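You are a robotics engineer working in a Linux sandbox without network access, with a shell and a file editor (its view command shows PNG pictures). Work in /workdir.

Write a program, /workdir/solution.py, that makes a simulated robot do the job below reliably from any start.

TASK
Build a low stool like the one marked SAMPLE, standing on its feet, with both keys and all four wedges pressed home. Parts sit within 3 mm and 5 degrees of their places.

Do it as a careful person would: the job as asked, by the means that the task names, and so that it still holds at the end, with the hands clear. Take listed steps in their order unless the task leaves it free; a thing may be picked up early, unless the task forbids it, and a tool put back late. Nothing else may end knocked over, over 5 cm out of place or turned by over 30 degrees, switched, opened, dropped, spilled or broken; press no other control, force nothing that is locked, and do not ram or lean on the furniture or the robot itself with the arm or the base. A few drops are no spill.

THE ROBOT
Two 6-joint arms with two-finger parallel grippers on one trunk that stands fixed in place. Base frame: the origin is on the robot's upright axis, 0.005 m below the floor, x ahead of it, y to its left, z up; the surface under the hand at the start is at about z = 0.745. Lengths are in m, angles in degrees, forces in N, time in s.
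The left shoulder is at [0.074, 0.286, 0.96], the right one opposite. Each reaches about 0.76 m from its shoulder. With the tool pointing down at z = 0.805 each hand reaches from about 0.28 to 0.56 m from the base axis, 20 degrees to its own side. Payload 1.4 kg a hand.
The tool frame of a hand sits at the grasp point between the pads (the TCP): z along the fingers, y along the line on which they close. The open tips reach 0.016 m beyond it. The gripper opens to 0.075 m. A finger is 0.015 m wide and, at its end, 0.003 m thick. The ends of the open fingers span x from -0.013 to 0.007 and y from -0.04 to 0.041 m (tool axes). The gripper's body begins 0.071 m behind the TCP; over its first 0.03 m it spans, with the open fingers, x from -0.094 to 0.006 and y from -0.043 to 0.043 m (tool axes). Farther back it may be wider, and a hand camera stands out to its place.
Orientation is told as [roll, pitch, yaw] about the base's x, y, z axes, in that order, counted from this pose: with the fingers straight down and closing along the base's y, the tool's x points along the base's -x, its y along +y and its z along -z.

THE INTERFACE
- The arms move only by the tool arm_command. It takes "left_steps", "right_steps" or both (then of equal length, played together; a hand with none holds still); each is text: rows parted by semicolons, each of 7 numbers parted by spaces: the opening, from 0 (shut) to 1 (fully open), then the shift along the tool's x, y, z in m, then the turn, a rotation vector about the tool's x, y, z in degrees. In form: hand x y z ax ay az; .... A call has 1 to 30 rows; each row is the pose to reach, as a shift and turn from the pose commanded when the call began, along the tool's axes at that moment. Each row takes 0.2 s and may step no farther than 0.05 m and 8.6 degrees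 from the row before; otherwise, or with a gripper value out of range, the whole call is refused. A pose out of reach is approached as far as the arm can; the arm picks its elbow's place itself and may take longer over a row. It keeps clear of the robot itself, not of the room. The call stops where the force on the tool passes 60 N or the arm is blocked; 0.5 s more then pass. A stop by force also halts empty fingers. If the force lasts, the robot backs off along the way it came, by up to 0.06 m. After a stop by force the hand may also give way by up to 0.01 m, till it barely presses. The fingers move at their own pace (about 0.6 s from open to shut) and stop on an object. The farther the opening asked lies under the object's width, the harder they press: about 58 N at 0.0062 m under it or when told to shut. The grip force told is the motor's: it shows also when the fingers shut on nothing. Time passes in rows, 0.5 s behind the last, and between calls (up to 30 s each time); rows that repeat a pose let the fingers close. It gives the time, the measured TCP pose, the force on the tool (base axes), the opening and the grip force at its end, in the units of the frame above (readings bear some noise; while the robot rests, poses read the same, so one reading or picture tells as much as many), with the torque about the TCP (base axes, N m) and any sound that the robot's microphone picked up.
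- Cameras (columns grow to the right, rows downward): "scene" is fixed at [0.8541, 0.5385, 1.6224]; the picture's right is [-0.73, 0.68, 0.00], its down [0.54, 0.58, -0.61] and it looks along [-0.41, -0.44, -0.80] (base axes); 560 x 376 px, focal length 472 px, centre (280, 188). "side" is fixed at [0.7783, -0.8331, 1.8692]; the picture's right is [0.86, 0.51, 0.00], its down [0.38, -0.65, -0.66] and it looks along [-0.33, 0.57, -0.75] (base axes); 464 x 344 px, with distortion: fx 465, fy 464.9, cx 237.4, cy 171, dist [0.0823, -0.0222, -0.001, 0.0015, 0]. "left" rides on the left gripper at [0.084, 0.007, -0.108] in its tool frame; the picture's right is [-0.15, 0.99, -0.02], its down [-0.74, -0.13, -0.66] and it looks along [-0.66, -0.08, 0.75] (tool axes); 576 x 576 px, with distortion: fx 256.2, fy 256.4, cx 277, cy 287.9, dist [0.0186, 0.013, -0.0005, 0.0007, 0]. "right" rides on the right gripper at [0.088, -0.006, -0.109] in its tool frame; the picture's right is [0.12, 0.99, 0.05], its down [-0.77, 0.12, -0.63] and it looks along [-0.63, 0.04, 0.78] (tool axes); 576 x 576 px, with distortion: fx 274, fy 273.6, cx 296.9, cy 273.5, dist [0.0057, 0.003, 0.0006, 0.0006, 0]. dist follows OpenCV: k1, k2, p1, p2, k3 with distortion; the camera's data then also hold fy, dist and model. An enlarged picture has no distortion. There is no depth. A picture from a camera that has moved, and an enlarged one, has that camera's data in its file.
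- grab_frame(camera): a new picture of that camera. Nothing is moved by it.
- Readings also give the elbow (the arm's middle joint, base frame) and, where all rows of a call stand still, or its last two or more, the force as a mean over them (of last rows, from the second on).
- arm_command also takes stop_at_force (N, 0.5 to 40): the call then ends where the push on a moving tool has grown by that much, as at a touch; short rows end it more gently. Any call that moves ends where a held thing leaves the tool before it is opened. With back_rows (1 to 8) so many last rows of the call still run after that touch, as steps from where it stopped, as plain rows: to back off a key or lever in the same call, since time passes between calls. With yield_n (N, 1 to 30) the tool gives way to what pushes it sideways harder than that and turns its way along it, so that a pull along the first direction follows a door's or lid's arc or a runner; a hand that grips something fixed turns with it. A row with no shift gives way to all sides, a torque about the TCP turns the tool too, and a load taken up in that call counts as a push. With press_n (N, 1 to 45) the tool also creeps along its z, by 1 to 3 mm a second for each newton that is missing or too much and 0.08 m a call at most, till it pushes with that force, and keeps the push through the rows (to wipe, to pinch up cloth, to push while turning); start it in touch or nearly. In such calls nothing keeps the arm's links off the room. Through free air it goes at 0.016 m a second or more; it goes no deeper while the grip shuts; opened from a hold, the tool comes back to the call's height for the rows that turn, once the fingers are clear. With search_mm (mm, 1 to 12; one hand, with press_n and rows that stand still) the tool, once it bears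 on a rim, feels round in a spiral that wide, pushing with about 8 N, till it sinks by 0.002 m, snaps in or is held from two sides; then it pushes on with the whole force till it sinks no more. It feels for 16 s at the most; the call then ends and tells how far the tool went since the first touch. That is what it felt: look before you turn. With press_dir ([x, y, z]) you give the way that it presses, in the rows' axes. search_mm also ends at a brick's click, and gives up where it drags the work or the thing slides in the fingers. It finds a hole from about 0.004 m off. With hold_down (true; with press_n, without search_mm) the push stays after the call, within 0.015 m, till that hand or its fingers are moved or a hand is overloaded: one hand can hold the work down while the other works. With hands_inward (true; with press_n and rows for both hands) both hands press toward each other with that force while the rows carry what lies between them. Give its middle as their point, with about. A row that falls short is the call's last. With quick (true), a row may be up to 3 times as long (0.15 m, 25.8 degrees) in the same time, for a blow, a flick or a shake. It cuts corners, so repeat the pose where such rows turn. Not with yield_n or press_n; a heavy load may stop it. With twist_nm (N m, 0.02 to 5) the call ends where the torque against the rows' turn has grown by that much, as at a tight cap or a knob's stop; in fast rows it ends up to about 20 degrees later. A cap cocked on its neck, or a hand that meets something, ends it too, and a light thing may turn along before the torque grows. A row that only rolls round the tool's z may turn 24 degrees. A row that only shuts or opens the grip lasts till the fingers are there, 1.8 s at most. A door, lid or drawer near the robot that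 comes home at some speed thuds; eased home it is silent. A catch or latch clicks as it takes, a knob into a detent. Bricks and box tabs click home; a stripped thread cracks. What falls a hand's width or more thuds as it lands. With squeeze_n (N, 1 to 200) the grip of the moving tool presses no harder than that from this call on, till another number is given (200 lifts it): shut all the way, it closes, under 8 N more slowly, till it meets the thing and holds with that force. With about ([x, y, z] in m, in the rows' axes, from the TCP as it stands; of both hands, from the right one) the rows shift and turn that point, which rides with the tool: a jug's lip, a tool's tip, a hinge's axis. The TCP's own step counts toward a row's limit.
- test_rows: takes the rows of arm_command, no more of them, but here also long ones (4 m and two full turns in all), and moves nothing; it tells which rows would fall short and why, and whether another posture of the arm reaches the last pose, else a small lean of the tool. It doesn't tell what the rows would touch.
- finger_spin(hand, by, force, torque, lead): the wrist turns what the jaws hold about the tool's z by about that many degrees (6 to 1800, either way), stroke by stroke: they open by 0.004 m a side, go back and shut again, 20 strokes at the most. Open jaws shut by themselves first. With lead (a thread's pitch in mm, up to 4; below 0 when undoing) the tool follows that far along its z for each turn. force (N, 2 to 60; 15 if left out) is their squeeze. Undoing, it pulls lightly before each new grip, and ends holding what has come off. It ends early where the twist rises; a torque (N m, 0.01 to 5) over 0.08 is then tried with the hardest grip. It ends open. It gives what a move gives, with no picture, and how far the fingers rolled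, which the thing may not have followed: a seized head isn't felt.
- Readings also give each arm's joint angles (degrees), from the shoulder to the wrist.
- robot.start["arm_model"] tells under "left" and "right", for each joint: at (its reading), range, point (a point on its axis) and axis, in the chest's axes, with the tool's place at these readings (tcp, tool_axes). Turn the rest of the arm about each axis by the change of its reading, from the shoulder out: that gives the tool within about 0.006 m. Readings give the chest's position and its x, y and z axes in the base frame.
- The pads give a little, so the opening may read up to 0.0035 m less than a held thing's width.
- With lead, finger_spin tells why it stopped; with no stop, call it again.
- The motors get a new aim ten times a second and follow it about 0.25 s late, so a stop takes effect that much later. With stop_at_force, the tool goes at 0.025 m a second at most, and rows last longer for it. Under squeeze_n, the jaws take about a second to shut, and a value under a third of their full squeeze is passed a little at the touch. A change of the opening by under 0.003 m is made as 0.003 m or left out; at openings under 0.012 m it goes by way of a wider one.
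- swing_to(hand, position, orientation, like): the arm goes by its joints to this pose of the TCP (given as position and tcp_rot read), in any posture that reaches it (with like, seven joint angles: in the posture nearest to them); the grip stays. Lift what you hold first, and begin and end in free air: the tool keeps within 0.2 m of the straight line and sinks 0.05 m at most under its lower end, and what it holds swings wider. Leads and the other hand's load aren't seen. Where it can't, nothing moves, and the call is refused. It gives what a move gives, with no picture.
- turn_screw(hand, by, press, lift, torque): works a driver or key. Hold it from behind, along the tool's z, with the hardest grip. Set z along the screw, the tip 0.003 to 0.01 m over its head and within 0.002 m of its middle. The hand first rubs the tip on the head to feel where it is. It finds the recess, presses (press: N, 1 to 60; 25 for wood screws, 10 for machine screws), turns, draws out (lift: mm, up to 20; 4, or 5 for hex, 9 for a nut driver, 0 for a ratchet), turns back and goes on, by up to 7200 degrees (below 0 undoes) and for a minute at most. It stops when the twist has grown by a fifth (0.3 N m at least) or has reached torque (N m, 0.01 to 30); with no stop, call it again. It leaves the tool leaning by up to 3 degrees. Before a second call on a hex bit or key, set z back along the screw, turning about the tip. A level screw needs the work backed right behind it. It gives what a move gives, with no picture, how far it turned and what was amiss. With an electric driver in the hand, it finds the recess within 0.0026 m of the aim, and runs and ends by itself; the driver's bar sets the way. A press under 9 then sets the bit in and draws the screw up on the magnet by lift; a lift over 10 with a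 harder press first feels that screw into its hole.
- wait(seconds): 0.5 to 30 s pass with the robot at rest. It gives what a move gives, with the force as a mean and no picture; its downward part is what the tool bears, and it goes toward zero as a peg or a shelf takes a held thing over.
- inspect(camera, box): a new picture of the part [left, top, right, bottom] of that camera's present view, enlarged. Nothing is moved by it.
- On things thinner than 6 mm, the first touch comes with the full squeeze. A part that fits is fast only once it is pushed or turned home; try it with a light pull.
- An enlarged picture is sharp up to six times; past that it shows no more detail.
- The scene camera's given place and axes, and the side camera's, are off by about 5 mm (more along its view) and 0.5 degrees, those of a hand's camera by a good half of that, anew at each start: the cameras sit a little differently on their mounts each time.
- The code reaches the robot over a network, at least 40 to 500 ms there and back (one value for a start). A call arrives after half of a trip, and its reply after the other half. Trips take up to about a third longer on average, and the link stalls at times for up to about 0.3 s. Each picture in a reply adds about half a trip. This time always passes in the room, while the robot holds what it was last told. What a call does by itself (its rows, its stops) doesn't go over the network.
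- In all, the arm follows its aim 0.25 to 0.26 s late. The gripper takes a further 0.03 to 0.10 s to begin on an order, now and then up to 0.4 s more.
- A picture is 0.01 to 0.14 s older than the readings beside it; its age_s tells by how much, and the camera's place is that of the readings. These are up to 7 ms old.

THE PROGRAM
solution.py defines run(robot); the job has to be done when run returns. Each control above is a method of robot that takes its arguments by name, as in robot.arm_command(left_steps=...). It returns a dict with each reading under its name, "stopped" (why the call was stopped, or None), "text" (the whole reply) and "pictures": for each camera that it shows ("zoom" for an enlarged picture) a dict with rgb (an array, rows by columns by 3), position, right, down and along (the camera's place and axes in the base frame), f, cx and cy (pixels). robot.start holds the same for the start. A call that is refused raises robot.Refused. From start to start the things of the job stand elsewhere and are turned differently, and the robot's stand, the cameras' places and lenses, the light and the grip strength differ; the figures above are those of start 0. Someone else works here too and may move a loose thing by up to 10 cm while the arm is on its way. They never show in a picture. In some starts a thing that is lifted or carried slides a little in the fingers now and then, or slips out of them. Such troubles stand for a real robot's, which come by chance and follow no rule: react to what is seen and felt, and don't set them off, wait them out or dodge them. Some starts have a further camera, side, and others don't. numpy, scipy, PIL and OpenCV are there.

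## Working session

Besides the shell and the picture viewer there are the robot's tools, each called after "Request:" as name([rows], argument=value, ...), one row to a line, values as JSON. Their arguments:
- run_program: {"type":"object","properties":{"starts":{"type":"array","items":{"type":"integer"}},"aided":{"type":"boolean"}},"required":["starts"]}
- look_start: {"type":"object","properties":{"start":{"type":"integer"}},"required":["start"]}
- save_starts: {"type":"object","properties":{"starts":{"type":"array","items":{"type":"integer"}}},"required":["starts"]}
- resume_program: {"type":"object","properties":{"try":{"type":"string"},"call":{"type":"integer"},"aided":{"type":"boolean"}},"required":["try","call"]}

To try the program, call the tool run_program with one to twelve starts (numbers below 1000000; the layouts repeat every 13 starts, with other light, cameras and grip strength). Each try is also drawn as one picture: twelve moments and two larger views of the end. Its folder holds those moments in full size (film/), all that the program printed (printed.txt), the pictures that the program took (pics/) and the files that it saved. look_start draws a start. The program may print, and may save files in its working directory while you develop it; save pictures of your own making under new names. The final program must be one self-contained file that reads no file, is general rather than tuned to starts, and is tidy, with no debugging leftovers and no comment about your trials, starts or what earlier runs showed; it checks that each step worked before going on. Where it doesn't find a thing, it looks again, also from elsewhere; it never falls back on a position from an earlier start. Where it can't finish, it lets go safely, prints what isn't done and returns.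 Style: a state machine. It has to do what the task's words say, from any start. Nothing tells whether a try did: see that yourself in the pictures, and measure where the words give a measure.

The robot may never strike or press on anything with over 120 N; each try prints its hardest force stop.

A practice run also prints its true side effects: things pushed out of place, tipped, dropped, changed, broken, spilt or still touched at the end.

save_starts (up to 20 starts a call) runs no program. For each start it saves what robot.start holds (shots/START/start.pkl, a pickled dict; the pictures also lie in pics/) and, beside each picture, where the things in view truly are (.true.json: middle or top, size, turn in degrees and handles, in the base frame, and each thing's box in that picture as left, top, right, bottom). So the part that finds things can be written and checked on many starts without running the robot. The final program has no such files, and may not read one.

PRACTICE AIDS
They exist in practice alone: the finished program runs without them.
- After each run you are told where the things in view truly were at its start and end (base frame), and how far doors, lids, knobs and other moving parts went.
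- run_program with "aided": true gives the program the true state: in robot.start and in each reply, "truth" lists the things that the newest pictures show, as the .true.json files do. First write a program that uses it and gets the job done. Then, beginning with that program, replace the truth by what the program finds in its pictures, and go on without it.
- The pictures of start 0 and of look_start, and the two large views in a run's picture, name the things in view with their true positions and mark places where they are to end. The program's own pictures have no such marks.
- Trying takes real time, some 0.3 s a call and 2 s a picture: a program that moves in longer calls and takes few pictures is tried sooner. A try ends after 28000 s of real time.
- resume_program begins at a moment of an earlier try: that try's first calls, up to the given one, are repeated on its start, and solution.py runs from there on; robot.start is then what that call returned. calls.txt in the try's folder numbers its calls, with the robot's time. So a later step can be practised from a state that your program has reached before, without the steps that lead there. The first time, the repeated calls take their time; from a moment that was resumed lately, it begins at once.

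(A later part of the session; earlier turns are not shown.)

Request:
run_program(starts=[26,27,28,29,30,31,32,33,35,36,37,38], aided=true)

```text
start 26: the program ran to its end; ended at 1102 s after 696 calls; force stops 0; side effects: none; picture: runs/047_start26/film.png
truly, at the start (base frame, m): stool stretcher middle [0.498, -0.254, 0.767], turned 179.0 degrees; stool end middle [0.473, -0.36, 0.822], turned -96.0 degrees; stool foot middle [0.365, 0.092, 0.757], turned -157.0 degrees; seat board middle [0.44, -0.082, 0.754], turned 40.0 degrees; tusk key middle [0.341, -0.376, 0.78], turned -96.0 degrees; stool end middle [0.465, -0.439, 0.822], turned -96.0 degrees; stool foot middle [0.546, 0.133, 0.757], turned 173.0 degrees; seat board middle [0.358, 0.399, 0.754], turned 81.0 degrees; tusk key middle [0.334, -0.435, 0.78], turned -96.0 degrees; tenon wedge middle [0.291, -0.324, 0.771], turned -96.0 degrees; tenon wedge middle [0.286, -0.371, 0.771], turned -96.0 degrees; tenon wedge middle [0.281, -0.418, 0.771], turned -96.0 degrees; tenon wedge middle [0.276, -0.466, 0.771], turned -96.0 degrees
truly, at the end (base frame, m): stool stretcher middle [0.37, -0.1, 0.822], turned -91.0 degrees; stool end middle [0.371, -0.006, 0.824], turned -91.0 degrees; stool foot middle [0.371, -0.006, 0.757], turned -91.0 degrees; seat board middle [0.404, -0.1, 0.886], turned 89.0 degrees; tusk key middle [0.371, 0.011, 0.834], turned 89.0 degrees; stool end middle [0.368, -0.194, 0.824], turned -91.0 degrees; stool foot middle [0.368, -0.194, 0.757], turned -91.0 degrees; seat board middle [0.336, -0.099, 0.886], turned -91.0 degrees; tusk key middle [0.368, -0.21, 0.834], turned -91.0 degrees; tenon wedge middle [0.338, -0.005, 0.899], turned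 -92.0 degrees; tenon wedge middle [0.405, -0.006, 0.899], turned -90.0 degrees; tenon wedge middle [0.335, -0.193, 0.899], turned -93.0 degrees; tenon wedge middle [0.402, -0.194, 0.899], turned -90.0 degrees
Done: the stool is built.

start 27: the program ran to its end; ended at 1029 s after 832 calls; force stops 0; side effects: none; picture: runs/047_start27/film.png
truly, at the start (base frame, m): stool stretcher middle [0.504, -0.264, 0.759], turned -7.0 degrees; stool end middle [0.541, -0.368, 0.812], turned -95.0 degrees; stool foot middle [0.591, -0.017, 0.75], turned 129.0 degrees; seat board middle [0.538, 0.144, 0.747], turned 3.0 degrees; tusk key middle [0.407, -0.385, 0.772], turned -95.0 degrees; stool end middle [0.534, -0.443, 0.812], turned -95.0 degrees; stool foot middle [0.631, 0.421, 0.75], turned 98.0 degrees; seat board middle [0.588, 0.245, 0.747], turned 165.0 degrees; tusk key middle [0.402, -0.441, 0.772], turned -95.0 degrees; tenon wedge middle [0.36, -0.336, 0.763], turned -95.0 degrees; tenon wedge middle [0.356, -0.381, 0.763], turned -95.0 degrees; tenon wedge middle [0.351, -0.426, 0.763], turned -95.0 degrees; tenon wedge middle [0.347, -0.471, 0.763], turned -95.0 degrees
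truly, at the end (base frame, m): stool stretcher middle [0.432, -0.097, 0.811], turned 88.0 degrees; stool end middle [0.435, -0.007, 0.814], turned -92.0 degrees; stool foot middle [0.429, -0.187, 0.75], turned 89.0 degrees; seat board middle [0.4, -0.096, 0.873], turned -92.0 degrees; tusk key middle [0.435, 0.008, 0.824], turned 88.0 degrees; stool end middle [0.429, -0.187, 0.814], turned -92.0 degrees; stool foot middle [0.435, -0.007, 0.75], turned 88.0 degrees; seat board middle [0.464, -0.098, 0.873], turned 88.0 degrees; tusk key middle [0.429, -0.203, 0.824], turned 88.0 degrees; tenon wedge middle [0.403, -0.007, 0.886], turned -92.0 degrees; tenon wedge middle [0.467, -0.009, 0.886], turned -92.0 degrees; tenon wedge middle [0.397, -0.185, 0.886], turned -92.0 degrees; tenon wedge middle [0.461, -0.187, 0.886], turned -92.0 degrees
Done: the stool is built.

start 28: the program ran to its end; ended at 1078 s after 861 calls; force stops 0; side effects: none; picture: runs/047_start28/film.png
truly, at the start (base frame, m): stool stretcher middle [0.605, 0.14, 0.758], turned -99.0 degrees; stool end middle [0.622, -0.1, 0.81], turned -83.0 degrees; stool foot middle [0.477, 0.062, 0.748], turned 9.0 degrees; seat board middle [0.53, 0.407, 0.746], turned 35.0 degrees; tusk key middle [0.495, -0.144, 0.771], turned -83.0 degrees; stool end middle [0.631, -0.173, 0.81], turned -83.0 degrees; stool foot middle [0.385, 0.656, 0.748], turned -111.0 degrees; seat board middle [0.493, 0.553, 0.746], turned 12.0 degrees; tusk key middle [0.501, -0.2, 0.771], turned -83.0 degrees; tenon wedge middle [0.439, -0.107, 0.761], turned -83.0 degrees; tenon wedge middle [0.444, -0.152, 0.761], turned -83.0 degrees; tenon wedge middle [0.449, -0.196, 0.761], turned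 -83.0 degrees; tenon wedge middle [0.455, -0.24, 0.761], turned -83.0 degrees
truly, at the end (base frame, m): stool stretcher middle [0.443, 0.062, 0.809], turned -81.0 degrees; stool end middle [0.429, 0.149, 0.811], turned -80.0 degrees; stool foot middle [0.428, 0.149, 0.748], turned 100.0 degrees; seat board middle [0.412, 0.057, 0.87], turned -81.0 degrees; tusk key middle [0.426, 0.164, 0.821], turned -81.0 degrees; stool end middle [0.457, -0.025, 0.811], turned -81.0 degrees; stool foot middle [0.457, -0.025, 0.748], turned -80.0 degrees; seat board middle [0.474, 0.067, 0.87], turned -81.0 degrees; tusk key middle [0.46, -0.04, 0.822], turned -80.0 degrees; tenon wedge middle [0.398, 0.144, 0.882], turned -81.0 degrees; tenon wedge middle [0.46, 0.154, 0.882], turned -80.0 degrees; tenon wedge middle [0.426, -0.03, 0.882], turned -81.0 degrees; tenon wedge middle [0.488, -0.02, 0.882], turned -80.0 degrees
!! [34] the stretcher isn't where it should be ['clear_site', 'move', 'fetch'] []
!! lost stretcher [38]
!! found stretcher moved 61 turned 0 up [  0.   0. 100.] low -0 [45]
!! [94] stopped in row 13 (left hand): the held thing left the tool; the commanded pose is now the ['clear_site', 'move', 'carry'] ['foot']
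!! lost foot [97]
!! found foot moved 8 turned 16 up [ -0.   0. 100.] low -0 [107]
Done: the stool is built.

start 29: the program ran to its end; ended at 963 s after 792 calls; force stops 0; side effects: none; picture: runs/047_start29/film.png
truly, at the start (base frame, m): stool stretcher middle [0.446, 0.048, 0.755], turned -151.0 degrees; stool end middle [0.485, -0.203, 0.808], turned -94.0 degrees; stool foot middle [0.546, 0.198, 0.745], turned -137.0 degrees; seat board middle [0.441, 0.336, 0.743], turned -4.0 degrees; tusk key middle [0.352, -0.224, 0.768], turned -94.0 degrees; stool end middle [0.48, -0.279, 0.808], turned -94.0 degrees; stool foot middle [0.512, 0.515, 0.745], turned 66.0 degrees; seat board middle [0.441, 0.434, 0.743], turned 174.0 degrees; tusk key middle [0.349, -0.281, 0.768], turned -94.0 degrees; tenon wedge middle [0.303, -0.175, 0.759], turned -94.0 degrees; tenon wedge middle [0.3, -0.221, 0.759], turned -94.0 degrees; tenon wedge middle [0.297, -0.267, 0.759], turned -94.0 degrees; tenon wedge middle [0.294, -0.313, 0.759], turned -94.0 degrees
truly, at the end (base frame, m): stool stretcher middle [0.35, -0.002, 0.808], turned -89.0 degrees; stool end middle [0.348, 0.089, 0.81], turned -89.0 degrees; stool foot middle [0.352, -0.093, 0.745], turned -89.0 degrees; seat board middle [0.318, -0.003, 0.87], turned -89.0 degrees; tusk key middle [0.348, 0.105, 0.821], turned -89.0 degrees; stool end middle [0.352, -0.093, 0.81], turned -89.0 degrees; stool foot middle [0.348, 0.089, 0.745], turned 91.0 degrees; seat board middle [0.383, -0.002, 0.87], turned 91.0 degrees; tusk key middle [0.353, -0.109, 0.821], turned -89.0 degrees; tenon wedge middle [0.316, 0.088, 0.883], turned -89.0 degrees; tenon wedge middle [0.381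, 0.089, 0.883], turned -89.0 degrees; tenon wedge middle [0.32, -0.094, 0.883], turned -90.0 degrees; tenon wedge middle [0.385, -0.092, 0.883], turned -88.0 degrees
!! [34] the stretcher isn't where it should be ['clear_site', 'move', 'fetch'] []
!! lost stretcher [39]
!! found stretcher moved 90 turned 1 up [  0.   0. 100.] low -0 [46]
Done: the stool is built.

start 30: the program ran to its end; ended at 1100 s after 750 calls; force stops 0; side effects: none; picture: runs/047_start30/film.png
truly, at the start (base frame, m): stool stretcher middle [0.63, 0.028, 0.763], turned -162.0 degrees; stool end middle [0.637, -0.086, 0.816], turned -77.0 degrees; stool foot middle [0.438, 0.346, 0.754], turned 0.0 degrees; seat board middle [0.516, 0.183, 0.751], turned 0.0 degrees; tusk key middle [0.516, -0.144, 0.777], turned -77.0 degrees; stool end middle [0.654, -0.16, 0.816], turned -77.0 degrees; stool foot middle [0.404, 0.596, 0.754], turned -36.0 degrees; seat board middle [0.438, 0.502, 0.751], turned 26.0 degrees; tusk key middle [0.528, -0.199, 0.777], turned -77.0 degrees; tenon wedge middle [0.455, -0.112, 0.767], turned -77.0 degrees; tenon wedge middle [0.465, -0.156, 0.767], turned -77.0 degrees; tenon wedge middle [0.475, -0.201, 0.767], turned -77.0 degrees; tenon wedge middle [0.485, -0.245, 0.767], turned -77.0 degrees
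truly, at the end (base frame, m): stool stretcher middle [0.423, 0.122, 0.816], turned -80.0 degrees; stool end middle [0.407, 0.21, 0.818], turned -80.0 degrees; stool foot middle [0.406, 0.21, 0.754], turned -80.0 degrees; seat board middle [0.455, 0.127, 0.878], turned -80.0 degrees; tusk key middle [0.404, 0.226, 0.829], turned -80.0 degrees; stool end middle [0.44, 0.033, 0.818], turned -80.0 degrees; stool foot middle [0.44, 0.033, 0.754], turned -80.0 degrees; seat board middle [0.392, 0.115, 0.878], turned -80.0 degrees; tusk key middle [0.442, 0.017, 0.827], turned 100.0 degrees; tenon wedge middle [0.375, 0.204, 0.89], turned -80.0 degrees; tenon wedge middle [0.408, 0.027, 0.89], turned -79.0 degrees; tenon wedge middle [0.438, 0.216, 0.89], turned -80.0 degrees; tenon wedge middle [0.471, 0.039, 0.89], turned -79.0 degrees
Done: the stool is built.

start 31: the program ran to its end; ended at 1266 s after 849 calls; force stops 0; side effects: none; picture: runs/047_start31/film.png
truly, at the start (base frame, m): stool stretcher middle [0.44, -0.108, 0.757], turned -17.0 degrees; stool end middle [0.493, -0.332, 0.81], turned -97.0 degrees; stool foot middle [0.463, 0.048, 0.748], turned 77.0 degrees; seat board middle [0.459, 0.22, 0.745], turned -4.0 degrees; tusk key middle [0.359, -0.345, 0.77], turned -97.0 degrees; stool end middle [0.484, -0.406, 0.81], turned -97.0 degrees; stool foot middle [0.369, 0.403, 0.748], turned -16.0 degrees; seat board middle [0.542, 0.289, 0.745], turned -3.0 degrees; tusk key middle [0.352, -0.401, 0.77], turned -97.0 degrees; tenon wedge middle [0.313, -0.295, 0.761], turned -97.0 degrees; tenon wedge middle [0.307, -0.34, 0.761], turned -97.0 degrees; tenon wedge middle [0.302, -0.384, 0.761], turned -97.0 degrees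; tenon wedge middle [0.297, -0.429, 0.761], turned -97.0 degrees
truly, at the end (base frame, m): stool stretcher middle [0.384, -0.104, 0.81], turned 90.0 degrees; stool end middle [0.385, -0.014, 0.812], turned -90.0 degrees; stool foot middle [0.384, -0.014, 0.748], turned 90.0 degrees; seat board middle [0.352, -0.104, 0.871], turned -90.0 degrees; tusk key middle [0.385, 0.001, 0.823], turned -90.0 degrees; stool end middle [0.383, -0.194, 0.812], turned -91.0 degrees; stool foot middle [0.383, -0.193, 0.748], turned 90.0 degrees; seat board middle [0.416, -0.104, 0.871], turned -90.0 degrees; tusk key middle [0.383, -0.209, 0.821], turned 89.0 degrees; tenon wedge middle [0.353, -0.014, 0.884], turned -91.0 degrees; tenon wedge middle [0.417, -0.015, 0.884], turned -90.0 degrees; tenon wedge middle [0.351, -0.193, 0.883], turned -91.0 degrees; tenon wedge middle [0.415, -0.194, 0.883], turned -90.0 degrees
!! [71] the foot isn't where it should be ['clear_site', 'move', 'fetch'] []
!! lost foot [75]
!! found foot moved 54 turned 1 up [  0.  -0. 100.] low -0 [82]
Done: the stool is built.

start 32: the program ran to its end; ended at 968 s after 766 calls; force stops 0; side effects: none; picture: runs/047_start32/film.png
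truly, at the start (base frame, m): stool stretcher middle [0.457, -0.335, 0.76], turned -17.0 degrees; stool end middle [0.434, -0.446, 0.814], turned -102.0 degrees; stool foot middle [0.495, -0.199, 0.75], turned 16.0 degrees; seat board middle [0.472, 0.014, 0.747], turned -7.0 degrees; tusk key middle [0.3, -0.449, 0.773], turned -102.0 degrees; stool end middle [0.419, -0.522, 0.814], turned -102.0 degrees; stool foot middle [0.532, 0.315, 0.75], turned 1.0 degrees; seat board middle [0.57, 0.122, 0.747], turned -11.0 degrees; tusk key middle [0.289, -0.505, 0.773], turned -102.0 degrees; tenon wedge middle [0.257, -0.393, 0.764], turned -102.0 degrees; tenon wedge middle [0.248, -0.439, 0.764], turned -102.0 degrees; tenon wedge middle [0.239, -0.484, 0.764], turned -102.0 degrees; tenon wedge middle [0.229, -0.53, 0.764], turned -102.0 degrees
truly, at the end (base frame, m): stool stretcher middle [0.37, -0.134, 0.814], turned 80.0 degrees; stool end middle [0.385, -0.044, 0.816], turned -100.0 degrees; stool foot middle [0.355, -0.225, 0.75], turned -100.0 degrees; seat board middle [0.403, -0.14, 0.877], turned 80.0 degrees; tusk key middle [0.388, -0.028, 0.826], turned 81.0 degrees; stool end middle [0.355, -0.225, 0.816], turned 80.0 degrees; stool foot middle [0.386, -0.043, 0.75], turned 80.0 degrees; seat board middle [0.338, -0.129, 0.877], turned -100.0 degrees; tusk key middle [0.352, -0.241, 0.827], turned 80.0 degrees; tenon wedge middle [0.353, -0.039, 0.89], turned 80.0 degrees; tenon wedge middle [0.418, -0.049, 0.89], turned 81.0 degrees; tenon wedge middle [0.323, -0.219, 0.889], turned -100.0 degrees; tenon wedge middle [0.387, -0.23, 0.89], turned -99.0 degrees
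Done: the stool is built.

start 33: the program ran to its end; ended at 981 s after 817 calls; force stops 0; side effects: none; picture: runs/047_start33/film.png
truly, at the start (base frame, m): stool stretcher middle [0.419, -0.132, 0.768], turned -80.0 degrees; stool end middle [0.663, -0.306, 0.824], turned -75.0 degrees; stool foot middle [0.592, -0.036, 0.758], turned 42.0 degrees; seat board middle [0.455, 0.182, 0.755], turned 19.0 degrees; tusk key middle [0.544, -0.368, 0.782], turned -75.0 degrees; stool end middle [0.683, -0.382, 0.824], turned -75.0 degrees; stool foot middle [0.325, 0.428, 0.758], turned -53.0 degrees; seat board middle [0.477, 0.288, 0.755], turned 26.0 degrees; tusk key middle [0.56, -0.425, 0.782], turned -75.0 degrees; tenon wedge middle [0.48, -0.336, 0.772], turned -75.0 degrees; tenon wedge middle [0.492, -0.382, 0.772], turned -75.0 degrees; tenon wedge middle [0.504, -0.429, 0.772], turned -75.0 degrees; tenon wedge middle [0.516, -0.475, 0.772], turned -75.0 degrees
truly, at the end (base frame, m): stool stretcher middle [0.462, -0.09, 0.823], turned -71.0 degrees; stool end middle [0.431, -0.001, 0.826], turned -71.0 degrees; stool foot middle [0.492, -0.179, 0.758], turned 109.0 degrees; seat board middle [0.43, -0.101, 0.888], turned -71.0 degrees; tusk key middle [0.426, 0.015, 0.836], turned 109.0 degrees; stool end middle [0.492, -0.179, 0.826], turned -71.0 degrees; stool foot middle [0.431, 0.0, 0.758], turned -71.0 degrees; seat board middle [0.494, -0.079, 0.888], turned -71.0 degrees; tusk key middle [0.497, -0.195, 0.837], turned -71.0 degrees; tenon wedge middle [0.399, -0.011, 0.901], turned -72.0 degrees; tenon wedge middle [0.463, 0.01, 0.901], turned -70.0 degrees; tenon wedge middle [0.46, -0.19, 0.901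], turned -72.0 degrees; tenon wedge middle [0.524, -0.168, 0.901], turned -71.0 degrees
!! [618] the wedge isn't where it should be ['start_pin', 'leave_pin', 'examine'] []
!! lost wedge [622]
!! found wedge moved 1 turned 0 up [  0.1   0.1 100. ] low 137 [644]
Done: the stool is built.

start 35: the program ran to its end; ended at 989 s after 720 calls; force stops 0; side effects: none; picture: runs/047_start35/film.png
truly, at the start (base frame, m): stool stretcher middle [0.499, -0.057, 0.756], turned 94.0 degrees; stool end middle [0.617, -0.261, 0.808], turned -86.0 degrees; stool foot middle [0.632, 0.052, 0.746], turned -91.0 degrees; seat board middle [0.513, 0.24, 0.743], turned 12.0 degrees; tusk key middle [0.488, -0.298, 0.769], turned -86.0 degrees; stool end middle [0.622, -0.336, 0.808], turned -86.0 degrees; stool foot middle [0.519, 0.443, 0.746], turned -89.0 degrees; seat board middle [0.504, 0.338, 0.743], turned 0.0 degrees; tusk key middle [0.492, -0.355, 0.769], turned -86.0 degrees; tenon wedge middle [0.433, -0.258, 0.759], turned -86.0 degrees; tenon wedge middle [0.436, -0.303, 0.759], turned -86.0 degrees; tenon wedge middle [0.439, -0.348, 0.759], turned -86.0 degrees; tenon wedge middle [0.442, -0.393, 0.759], turned -86.0 degrees
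truly, at the end (base frame, m): stool stretcher middle [0.444, -0.047, 0.808], turned 90.0 degrees; stool end middle [0.443, 0.043, 0.81], turned -90.0 degrees; stool foot middle [0.443, -0.136, 0.746], turned -90.0 degrees; seat board middle [0.475, -0.047, 0.869], turned -90.0 degrees; tusk key middle [0.443, 0.059, 0.821], turned -91.0 degrees; stool end middle [0.443, -0.136, 0.81], turned -90.0 degrees; stool foot middle [0.443, 0.043, 0.746], turned -90.0 degrees; seat board middle [0.412, -0.046, 0.869], turned -90.0 degrees; tusk key middle [0.444, -0.152, 0.821], turned 91.0 degrees; tenon wedge middle [0.411, 0.043, 0.882], turned -90.0 degrees; tenon wedge middle [0.475, 0.042, 0.882], turned -90.0 degrees; tenon wedge middle [0.412, -0.135, 0.882], turned -91.0 degrees; tenon wedge middle [0.475, -0.136, 0.882], turned -90.0 degrees
!! [427] the end isn't where it should be ['lay_board', 'carry', 'examine'] ['board']
Done: the stool is built.

start 36: the program ran to its end; ended at 972 s after 701 calls; force stops 0; side effects: none; picture: runs/047_start36/film.png
truly, at the start (base frame, m): stool stretcher middle [0.677, -0.047, 0.77], turned -178.0 degrees; stool end middle [0.603, -0.165, 0.822], turned -83.0 degrees; stool foot middle [0.489, 0.077, 0.76], turned 97.0 degrees; seat board middle [0.437, 0.258, 0.758], turned 31.0 degrees; tusk key middle [0.476, -0.21, 0.783], turned -83.0 degrees; stool end middle [0.612, -0.24, 0.822], turned -83.0 degrees; stool foot middle [0.543, 0.604, 0.76], turned 161.0 degrees; seat board middle [0.549, 0.447, 0.758], turned -156.0 degrees; tusk key middle [0.483, -0.266, 0.783], turned -83.0 degrees; tenon wedge middle [0.42, -0.172, 0.774], turned -83.0 degrees; tenon wedge middle [0.425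, -0.217, 0.774], turned -83.0 degrees; tenon wedge middle [0.43, -0.262, 0.774], turned -83.0 degrees; tenon wedge middle [0.436, -0.306, 0.774], turned -83.0 degrees
truly, at the end (base frame, m): stool stretcher middle [0.424, 0.0, 0.822], turned -79.0 degrees; stool end middle [0.407, 0.088, 0.824], turned -79.0 degrees; stool foot middle [0.407, 0.088, 0.76], turned 101.0 degrees; seat board middle [0.393, -0.006, 0.883], turned -79.0 degrees; tusk key middle [0.404, 0.103, 0.835], turned -79.0 degrees; stool end middle [0.442, -0.088, 0.824], turned -79.0 degrees; stool foot middle [0.442, -0.088, 0.76], turned 101.0 degrees; seat board middle [0.456, 0.006, 0.883], turned 101.0 degrees; tusk key middle [0.445, -0.103, 0.833], turned 101.0 degrees; tenon wedge middle [0.376, 0.081, 0.896], turned -79.0 degrees; tenon wedge middle [0.439, 0.094, 0.896], turned -78.0 degrees; tenon wedge middle [0.41, -0.094, 0.896], turned -80.0 degrees; tenon wedge middle [0.473, -0.082, 0.896], turned -79.0 degrees
Done: the stool is built.

start 37: the program ran to its end; ended at 428 s after 312 calls; force stops 0; side effects: none; picture: runs/047_start37/film.png
truly, at the start (base frame, m): stool stretcher middle [0.477, -0.211, 0.766], turned 86.0 degrees; stool end middle [0.511, -0.432, 0.82], turned -99.0 degrees; stool foot middle [0.599, -0.16, 0.757], turned -30.0 degrees; seat board middle [0.527, 0.081, 0.754], turned -23.0 degrees; tusk key middle [0.377, -0.44, 0.78], turned -99.0 degrees; stool end middle [0.499, -0.508, 0.82], turned -99.0 degrees; stool foot middle [0.63, 0.293, 0.757], turned -147.0 degrees; seat board middle [0.537, 0.191, 0.754], turned -14.0 degrees; tusk key middle [0.368, -0.498, 0.78], turned -99.0 degrees; tenon wedge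 middle [0.331, -0.387, 0.77], turned -99.0 degrees; tenon wedge middle [0.324, -0.433, 0.77], turned -99.0 degrees; tenon wedge middle [0.317, -0.479, 0.77], turned -99.0 degrees; tenon wedge middle [0.31, -0.525, 0.77], turned -99.0 degrees
truly, at the end (base frame, m): stool stretcher middle [0.401, -0.613, 0.757], turned 21.0 degrees; stool end middle [0.423, -0.016, 0.822], turned -101.0 degrees; stool foot middle [0.423, -0.016, 0.757], turned -101.0 degrees; seat board middle [0.527, 0.081, 0.754], turned -23.0 degrees; tusk key middle [0.377, -0.44, 0.78], turned -99.0 degrees; stool end middle [0.499, -0.508, 0.82], turned -99.0 degrees; stool foot middle [0.38, -0.259, 0.757], turned -100.0 degrees; seat board middle [0.537, 0.191, 0.754], turned -14.0 degrees; tusk key middle [0.368, -0.498, 0.78], turned -99.0 degrees; tenon wedge middle [0.331, -0.387, 0.77], turned -99.0 degrees; tenon wedge middle [0.324, -0.433, 0.77], turned -99.0 degrees; tenon wedge middle [0.317, -0.479, 0.77], turned -99.0 degrees; tenon wedge middle [0.31, -0.525, 0.77], turned -99.0 degrees
!! [142] stopped in row 5 (right hand): the held thing left the tool; the commanded pose is now the ['fit_stretcher', 'carry', 'go'] ['end', 'stretcher']
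!! lost stretcher [150]
!! found stretcher moved 59 turned 93 up [  0.  100.   -0.8] low -0 [175]
!! [181] no stretcher can be brought to its place ['shift_part'] []
!! [206] no stretcher can be brought to its place ['shift_part'] []
!! [230] no stretcher can be brought to its place ['shift_part'] []
!! [254] no stretcher can be brought to its place ['shift_part'] []
!! [278] no stretcher can be brought to its place ['shift_part'] []
!! [302] no stretcher can be brought to its place ['shift_part'] []
Not done; not built in: stretcher, end, key, key, board, board, wedge, wedge, wedge, wedge; not in its place: foot, end.

start 38: the program ran to its end; ended at 923 s after 704 calls; force stops 0; side effects: none; picture: runs/047_start38/film.png
truly, at the start (base frame, m): stool stretcher middle [0.467, -0.015, 0.752], turned -82.0 degrees; stool end middle [0.596, -0.25, 0.806], turned -93.0 degrees; stool foot middle [0.582, 0.08, 0.742], turned 60.0 degrees; seat board middle [0.535, 0.237, 0.739], turned -10.0 degrees; tusk key middle [0.464, -0.272, 0.765], turned -93.0 degrees; stool end middle [0.592, -0.327, 0.806], turned -93.0 degrees; stool foot middle [0.572, 0.483, 0.742], turned -81.0 degrees; seat board middle [0.549, 0.358, 0.739], turned -3.0 degrees; tusk key middle [0.461, -0.33, 0.765], turned -93.0 degrees; tenon wedge middle [0.413, -0.224, 0.756], turned -93.0 degrees; tenon wedge middle [0.411, -0.271, 0.756], turned -93.0 degrees; tenon wedge middle [0.408, -0.317, 0.756], turned -93.0 degrees; tenon wedge middle [0.406, -0.363, 0.756], turned -93.0 degrees
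truly, at the end (base frame, m): stool stretcher middle [0.455, -0.043, 0.806], turned -90.0 degrees; stool end middle [0.455, 0.049, 0.808], turned -90.0 degrees; stool foot middle [0.455, -0.136, 0.742], turned 90.0 degrees; seat board middle [0.422, -0.044, 0.869], turned -90.0 degrees; tusk key middle [0.455, 0.065, 0.818], turned -90.0 degrees; stool end middle [0.456, -0.136, 0.808], turned -90.0 degrees; stool foot middle [0.455, 0.049, 0.742], turned -91.0 degrees; seat board middle [0.488, -0.043, 0.869], turned -90.0 degrees; tusk key middle [0.456, -0.152, 0.818], turned 90.0 degrees; tenon wedge middle [0.422, 0.049, 0.882], turned -90.0 degrees; tenon wedge middle [0.488, 0.049, 0.882], turned -89.0 degrees; tenon wedge middle [0.423, -0.136, 0.882], turned -90.0 degrees; tenon wedge middle [0.489, -0.135, 0.882], turned -90.0 degrees
Done: the stool is built.
```

```bash
cd /workdir && ls && wc -l src/*.py && cat mkd.sh mkfinal.sh
```

```text
D.json
__pycache__
a.pkl
a.txt
all_scene.png
b.pkl
b.txt
c.pkl
cases.txt
e1.py
e10.py
e11.py
e2.py
e3.py
e4.py
e5.py
e6.py
e7.py
e8.py
e9.py
ed.py
errs.py
exp
fin.py
final.py
fitdims.py
k0.py
kf.py
lint.py
looks.py
m.png
m2.png
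mk.sh
mkd.sh
mkfinal.sh
mkx.sh
mont.py
o1.txt
o2.txt
off.py
p1.py
p2.py
p3.py
pics
replay.py
runs
shots
solution.py
src
src_v1
src_v2
src_v3
src_v4
src_v5
start0
t1.py
t10.py
t11.py
t12.py
t13.py
t14.py
t15.py
t16.py
t17.py
t18.py
t2.py
t20.py
t21.py
t22.py
t23.py
t24.py
t25.py
t26.py
t27.py
t28.py
t3.py
t30.py
t31.py
t4.py
t40.py
t41.py
t42.py
t43.py
t44.py
t5.py
t50.py
t51.py
t52.py
t53.py
t6.py
t7.py
t8.py
t9.py
tr.py
    94 src/a_base.py
   122 src/b_shape.py
   102 src/c_parts.py
   448 src/d_vision.py
   261 src/e_arm.py
   312 src/f_rig.py
   255 src/g_find.py
   472 src/h_plan.py
   248 src/i_skill.py
   753 src/j_job.py
  3067 total
#!/bin/bash
# debug build; optional arg: state pickles (space separated) to resume from
cd /workdir; cat src/?_*.py exp/dbg.py exp/debug.py > solution.py
if [ -n "$1" ]; then echo "RESUME='$(realpath $1 | tr '\n' ' ')'" >> solution.py; fi
shift; for f in "$@"; do cat $f >> solution.py; done
python3 -m py_compile solution.py
#!/bin/bash
cd /workdir; cat src/?_*.py | grep -v '^\s*if DEBUG' > final.py
python3 -m py_compile final.py && python3 lint.py final.py; grep -n DEBUG final.py; wc -l final.py
[ "$1" = use ] && cp final.py solution.py
true
```

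```bash
cd /workdir && cat src/a_base.py src/b_shape.py src/c_parts.py
```

```text
import collections
import copy
import contextlib
import functools
import itertools
import math

import cv2
import numpy as np
from scipy.spatial import ConvexHull
from scipy.spatial.transform import Rotation

# ----------------------------------------------------------------------------
# Poses (4 x 4 matrices) and arm kinematics
# ----------------------------------------------------------------------------

HANDS = ("left", "right")
X, Y, Z = np.eye(3)
DOWN = np.diag([-1.0, 1.0, -1.0])


def rot(axis, degrees):
    return Rotation.from_rotvec(np.radians(degrees) * np.asarray(axis, float)).as_matrix()


def pose(p=(0, 0, 0), R=None):
    T = np.eye(4)
    T[:3, 3] = p
    if R is not None:
        T[:3, :3] = R
    return T


WORLD = np.eye(4)
HALF_TURN = pose(R=rot(Z, 180))


def flat_pose(x, y, z, yaw):
    return pose((x, y, z), rot(Z, yaw))


def inv(T):
    return pose(-T[:3, :3].T @ T[:3, 3], T[:3, :3].T)


def apply(T, points):
    return np.asarray(points, float) @ T[:3, :3].T + T[:3, 3]


def shifted(T, shift):
    return pose(T[:3, 3] + shift, T[:3, :3])


def lifted(T, height):
    """A pose, or a stack of them, raised by a height."""
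    return pose(height * Z) @ T


def rotvec(R):
    return Rotation.from_matrix(R[:3, :3]).as_rotvec()


def turned(vector):
    return Rotation.from_rotvec(vector).as_matrix()


def angle_between(A, B):
    cosine = (np.trace(A[:3, :3].T @ B[:3, :3]) - 1) / 2
    return math.degrees(math.acos(min(1.0, max(-1.0, cosine))))


def distance(A, B):
    return float(np.linalg.norm(A[:3, 3] - B[:3, 3]))


def yaw_of(T):
    return math.degrees(math.atan2(T[1, 0] - T[0, 1], T[0, 0] + T[1, 1]))


def tilt_of(T):
    return math.degrees(math.acos(min(1.0, max(-1.0, T[2, 2]))))


def wrap(degrees, period=360.0):
    return (degrees + period / 2) % period - period / 2


def unit(v):
    return np.asarray(v, float) / max(np.linalg.norm(v), 1e-12)


def blend(A, B, t):
    R = A[:3, :3] @ turned(t * rotvec(A[:3, :3].T @ B[:3, :3]))
    return pose((1 - t) * A[:3, 3] + t * B[:3, 3], R)


# ----------------------------------------------------------------------------
# Solids made of convex pieces
# ----------------------------------------------------------------------------


def box(x0, x1, y0, y1, z0, z1):
    return np.array(list(itertools.product((x0, x1), (y0, y1), (z0, z1))), float)


def loft(*levels):
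    """A convex piece through rectangles, each given as (x0, x1, y0, y1, z)."""
    return np.array([(x, y, z) for x0, x1, y0, y1, z in levels for x in (x0, x1) for y in (y0, y1)], float)


def mirrored(pieces, axis):
    return pieces + [piece * (1 - 2 * axis) for piece in pieces]


class Shape:
    """A solid given in millimetres, kept in metres, with its planes and its creases."""

    def __init__(self, pieces, spacing=0.005, creases=True):
        self.pieces = [np.asarray(piece, float) / 1000 for piece in pieces]
        self.corners = corners = np.vstack(self.pieces)
        self.low, self.high = corners.min(0), corners.max(0)
        self.middle = (self.low + self.high) / 2
        self.radius = float(np.linalg.norm(corners - self.middle, axis=1).max())
        faces = [self._faces(piece) for piece in self.pieces]
        most = max(len(planes) for planes in faces)
        self.planes = np.array([np.vstack([planes] + [planes[-1:]] * (most - len(planes))) for planes in faces])
        borders = [border for piece, planes in zip(self.pieces, faces) for border in self._borders(piece, planes)]
        self.edges = np.array(self._creases(borders) if creases else [border[:2] for border in borders])
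        points = [np.linspace(a, b, int(np.linalg.norm(b - a) / spacing) + 2) for a, b in self.edges]
        self.points = np.unique(np.vstack(points).round(4), axis=0)

    @staticmethod
    def _faces(piece):
        equations = ConvexHull(piece).equations
        return equations[np.unique(equations.round(6) + 0.0, axis=0, return_index=True)[1]]

    def gap(self, points):
        """Roughly how far points lie outside the solid; negative inside."""
        return (np.tensordot(points, self.planes[..., :3], (-1, -1)) + self.planes[..., 3]).max(-1).min(-1)

    @staticmethod
    def _borders(piece, planes):
        """The edges of a convex piece, each with the normal of one face beside it."""
        on = np.abs(piece @ planes[:, :3].T + planes[:, 3]) < 1e-7
        for i, j in itertools.combinations(range(len(piece)), 2):
            if np.linalg.norm(piece[j] - piece[i]) >= 0.002 and np.sum(on[i] & on[j]) >= 2:
                yield piece[i], piece[j], planes[on[i] & on[j]][0, :3]

    def _creases(self, borders):
        """Those stretches of the pieces' edges where the whole solid's surface bends."""
        creases, taken = [], np.zeros((0, 3))
        ring = np.radians(np.arange(0, 360, 10) + 3.0)
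        for start, end, u in borders:
            along = end - start
            length = np.linalg.norm(along)
            count = int(length / 0.001) + 1
            points = start + np.outer((np.arange(count) + 0.5) / count, along)
            probes = 1e-4 * (np.outer(np.cos(ring), u) + np.outer(np.sin(ring), np.cross(along / length, u)))
            solid = np.sum(self.gap(points[:, None] + probes) < 0, axis=1)
            keep = (solid != len(ring) // 2) & (solid < len(ring))
            if len(taken):
                keep &= np.linalg.norm(points[:, None] - taken, axis=2).min(1) > 0.00052
            for a, b in np.flatnonzero(np.diff(np.r_[0, keep, 0])).reshape(-1, 2):
                if (b - a) * length / count >= 0.002:
                    creases.append((start + along * a / count, start + along * b / count))
                    taken = np.vstack([taken, points[a:b]])
        return creases

    def cast(self, origin, rays):
        """For rays from one origin: the multiple of each that meets the solid, and the normal there."""
        slope = np.tensordot(rays, self.planes[..., :3], (-1, -1))
        slope[np.abs(slope) < 1e-12] = 1e-12
        t = -(self.planes[..., :3] @ origin + self.planes[..., 3]) / slope
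        entries = np.where(slope < 0, t, -np.inf)
        enter, leave = entries.max(-1), np.where(slope > 0, t, np.inf).min(-1)
        enter[(enter >= leave) | (enter <= 0)] = np.inf
        rows, piece = np.arange(len(rays)), enter.argmin(1)
        return enter[rows, piece], self.planes[piece, entries[rows, piece].argmax(-1), :3]


Solid = collections.namedtuple("Solid", "shape size T")


def least_gaps(points, poses, shape, size, limit):
    """For each pose, how near the points come to a shape when that pose carries them into its frame."""
    moved = (points @ poses[:, :3, :3].transpose(0, 2, 1) + poses[:, None, :3, 3]) / size
    rough = np.maximum(shape.low - moved, moved - shape.high).max(-1)
    which, point = np.nonzero(rough * size < limit)
    result = np.full(len(poses), limit)
    if len(which):
        np.minimum.at(result, which, size * np.maximum(shape.gap(moved[which, point]), rough[which, point]))
    return result


def clearances(mover, obstacles, limit):
    """For a solid with a stack of poses, the gap to the nearest obstacle at each pose, up to a limit."""
    shape, size, poses = mover
    result = np.full(len(poses), float(limit))
    centres = poses[:, :3, :3] @ (shape.middle * size) + poses[:, :3, 3]
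    for other, other_size, T in obstacles:
        local = (centres - T[:3, 3]) @ T[:3, :3]
        outside = np.maximum(np.maximum(other.low * other_size - local, local - other.high * other_size), 0)
        near = np.flatnonzero(np.sum(outside ** 2, axis=1) < (shape.radius * size + limit) ** 2)
        if len(near):
            relative = inv(T) @ poses[near]
            result[near] = np.minimum.reduce([
                result[near],
                least_gaps(shape.points * size, relative, other, other_size, limit),
                least_gaps(other.points * other_size, np.linalg.inv(relative), shape, size, limit)])
    return result


def heights(mover):
    """The lowest point of a solid at each of its poses."""
    shape, size, poses = mover
    return (poses[:, 2, :3] @ shape.corners.T * size).min(1) + poses[:, 2, 3]


# ----------------------------------------------------------------------------
# The stool's parts, the racks and the robot, in millimetres at scale 1.
# In the stool's frame x runs along the stretcher, y across and z up from the bench.
# ----------------------------------------------------------------------------


def make_part_shapes():
    def prong(side):
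        levels = ((10, 0.4, 15, 114), (10, 2.4, 15, 127.2), (8, 2.83, 13, 130))
        return loft(*[(-x, x, 34 + side * inner, 34 + side * outer, z) for x, inner, outer, z in levels])

    toe = np.vstack([box(-21, 21, 35.4, 66, 0, 24), box(-21, 21, 82, 82, 0, 12)[:4], [(21, 82, 0), (21, 82, 12)]])
    nose = np.vstack([box(119, 137, -12, 12, 7, 37), [(141, y, z) for y in (-9.2, 9.2) for z in (9.8, 34.2)]])
    stub = loft((-8, 8, -33, 33, -18), (-10, 10, -35, 35, -15), (-10, 10, -35, 35, 0))
    pieces = {
        "foot": mirrored([np.unique(toe, axis=0)], Y) + mirrored([box(10.4, 21, -35.4, 35.4, 0, 24)], X)
        + [box(-10.4, 10.4, -35.4, 35.4, 0, 5)],
        "end": mirrored([box(-10, 10, 12.4, 63, 0, 110), box(-10, 10, 19, 49, 110, 114), prong(1), prong(-1)], Y)
        + [box(-10, 10, -12.4, 12.4, 0, 38.6), box(-10, 10, -12.4, 12.4, 69.4, 110), stub],
        "stretcher": [box(-85, 85, -12, 12, 0, 44)]
        + mirrored([box(85, 103, -12, 12, 7, 37), nose] + mirrored([box(103, 119, 5.4, 12, 7, 37)], Y), X),
        "board": [box(-84.6, 84.6, -28, 28, 0, 18)]
        + mirrored([box(105.4, 140, -28, 28, 0, 18)] + mirrored([box(84.6, 105.4, 15.4, 28, 0, 18)], Y), X),
        "key": [loft((-4.75, 4.75, -5, 5, 0), (-8.75, 8.75, -5, 5, 64))],
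        "wedge": [loft((-9.5, 9.5, -0.65, 0.65, 0), (-9.5, 9.5, -3.63, 3.63, 36))],
        "end rack": [box(-65, 65, -52, 52, 0, 22)],
        "key rack": [box(-95, 95, -47.5, 47.5, 0, 22)],
        "racked ends": mirrored([box(30, 50, -63, 63, 0, 140)], X),
    }
    trestle = [np.vstack(mirrored([toe], Y)) + (95, 0, 0), box(85, 105, -63, 63, 24, 134), box(105, 141, -12, 12, 63, 93),
               loft((105, 114.5, -5, 5, 57), (105, 122.5, -5, 5, 121))]
    seat = [box(-140, 140, 6, 62, 134, 152)] + mirrored([box(85, 105, 19, 49, 152, 154), box(85.5, 104.5, 31, 37, 154, 172)], X)
    pieces["sample"] = mirrored(trestle, X) + mirrored(seat, Y) + [box(-85, 85, -12, 12, 56, 100)]
    return {kind: Shape(solid) for kind, solid in pieces.items()}


SHAPES = make_part_shapes()
PINS = ("key", "wedge")  # the parts of dark wood
# The ways in which a part may rest, upright first.
RESTS = {"foot": [np.eye(3), rot(Y, 90), rot(Y, 180)], "board": [np.eye(3)], "stretcher": [np.eye(3), rot(X, 90)],
         "end": [np.eye(3), rot(Y, 90)], "key": [np.eye(3), rot(X, 90), rot(Y, 86.4)], "wedge": [np.eye(3), rot(X, 85.3)]}


def rest_of(kind, T):
    """Which of its rests a part at a pose is nearest to."""
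    return int(np.argmax([R[2] @ T[2, :3] for R in RESTS[kind]]))


def lying_pose(shape, scale, rest):
    """The pose of a shape that rests in some way on the plane z = 0, its middle over the origin."""
    corners = shape.corners @ rest.T * scale
    low, high = corners.min(0), corners.max(0)
    return pose(-np.r_[(low + high)[:2] / 2, low[2]], rest)


def half_turn(kind, scale, axis):
    """Half a turn of a part about its middle."""
    middle = SHAPES[kind].middle * scale
    return pose(middle, rot(axis, 180)) @ pose(-middle)


def plainest(kind, scale, T):
    """Of the poses in which a part looks the same, the one nearest to a listed rest."""
    twins = [T] + [T @ half_turn(kind, scale, axis) for axis in ((X, Y, Z) if kind in ("board", "stretcher") else (Z,))]
    return max(twins, key=lambda twin: max(R[2] @ twin[2, :3] for R in RESTS[kind]))


def drum(x, radius, z0, z1):
    ring = np.radians(np.arange(22.5, 360, 45))
    return np.array([(x + radius * math.cos(a), radius * math.sin(a), z) for a in ring for z in (z0, z1)])


def finger_shape(side):
    """One finger in tool axes, with its pad at y = 0."""
    levels = [(-4, 0, 2.2, 16), (-25, 0, 6.5, -9), (-44, 0.7, 14, -27), (-64, 1.3, 19.5, -40),
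              (-95, 2, 25, -52), (-95, 2, 25, -70)]
    rings = [(back, 7, side * inner, side * outer, z) for back, inner, outer, z in levels]
    return Shape([loft(a, b) for a, b in zip(rings, rings[1:])], 0.005, creases=False)


def palm_shape(mount):
    """The gripper's body with its camera on a stalk, in tool axes."""
    lens = apply(pose(mount[:3, 3] * 1000, mount[:3, :3]), box(-11, 11, -11, 11, -21, 4))
    _, y, z = lens.mean(0)
    stalk = box(-16, lens[:, 0].mean() - 8, min(y, 0) - 5, max(y, 0) + 5, z - 7, z + 3)
    return Shape([box(-95, 7, -43, 43, -88, -61), box(-94, -70, -18, 18, -107, -88), drum(-44, 32, -198, -88),
                  lens, stalk], 0.01, creases=False)


def link_shapes():
    """Upper arm, forearm and wrist, each in the frame of the joint that drives it."""
    return [Shape(pieces, 0.02, creases=False) for pieces in (
        [box(-40, 40, -45, 45, -40, 300)],
        [box(-92, 36, -42, 42, -38, 70), box(-92, -28, -36, 36, 70, 278)],
        [box(-34, 34, -36, 36, -32, 45), box(-98, -30, -32, 32, 20, 110)])]


def trunk_shape():
    return Shape([box(-110, 160, -450, 450, 815, 900), box(-80, 80, -80, 80, 0, 815), box(-90, 20, -50, 50, 900, 1500)]
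                 + mirrored([box(10, 110, 250, 350, 900, 1000)], Y), 0.03, creases=False)
```

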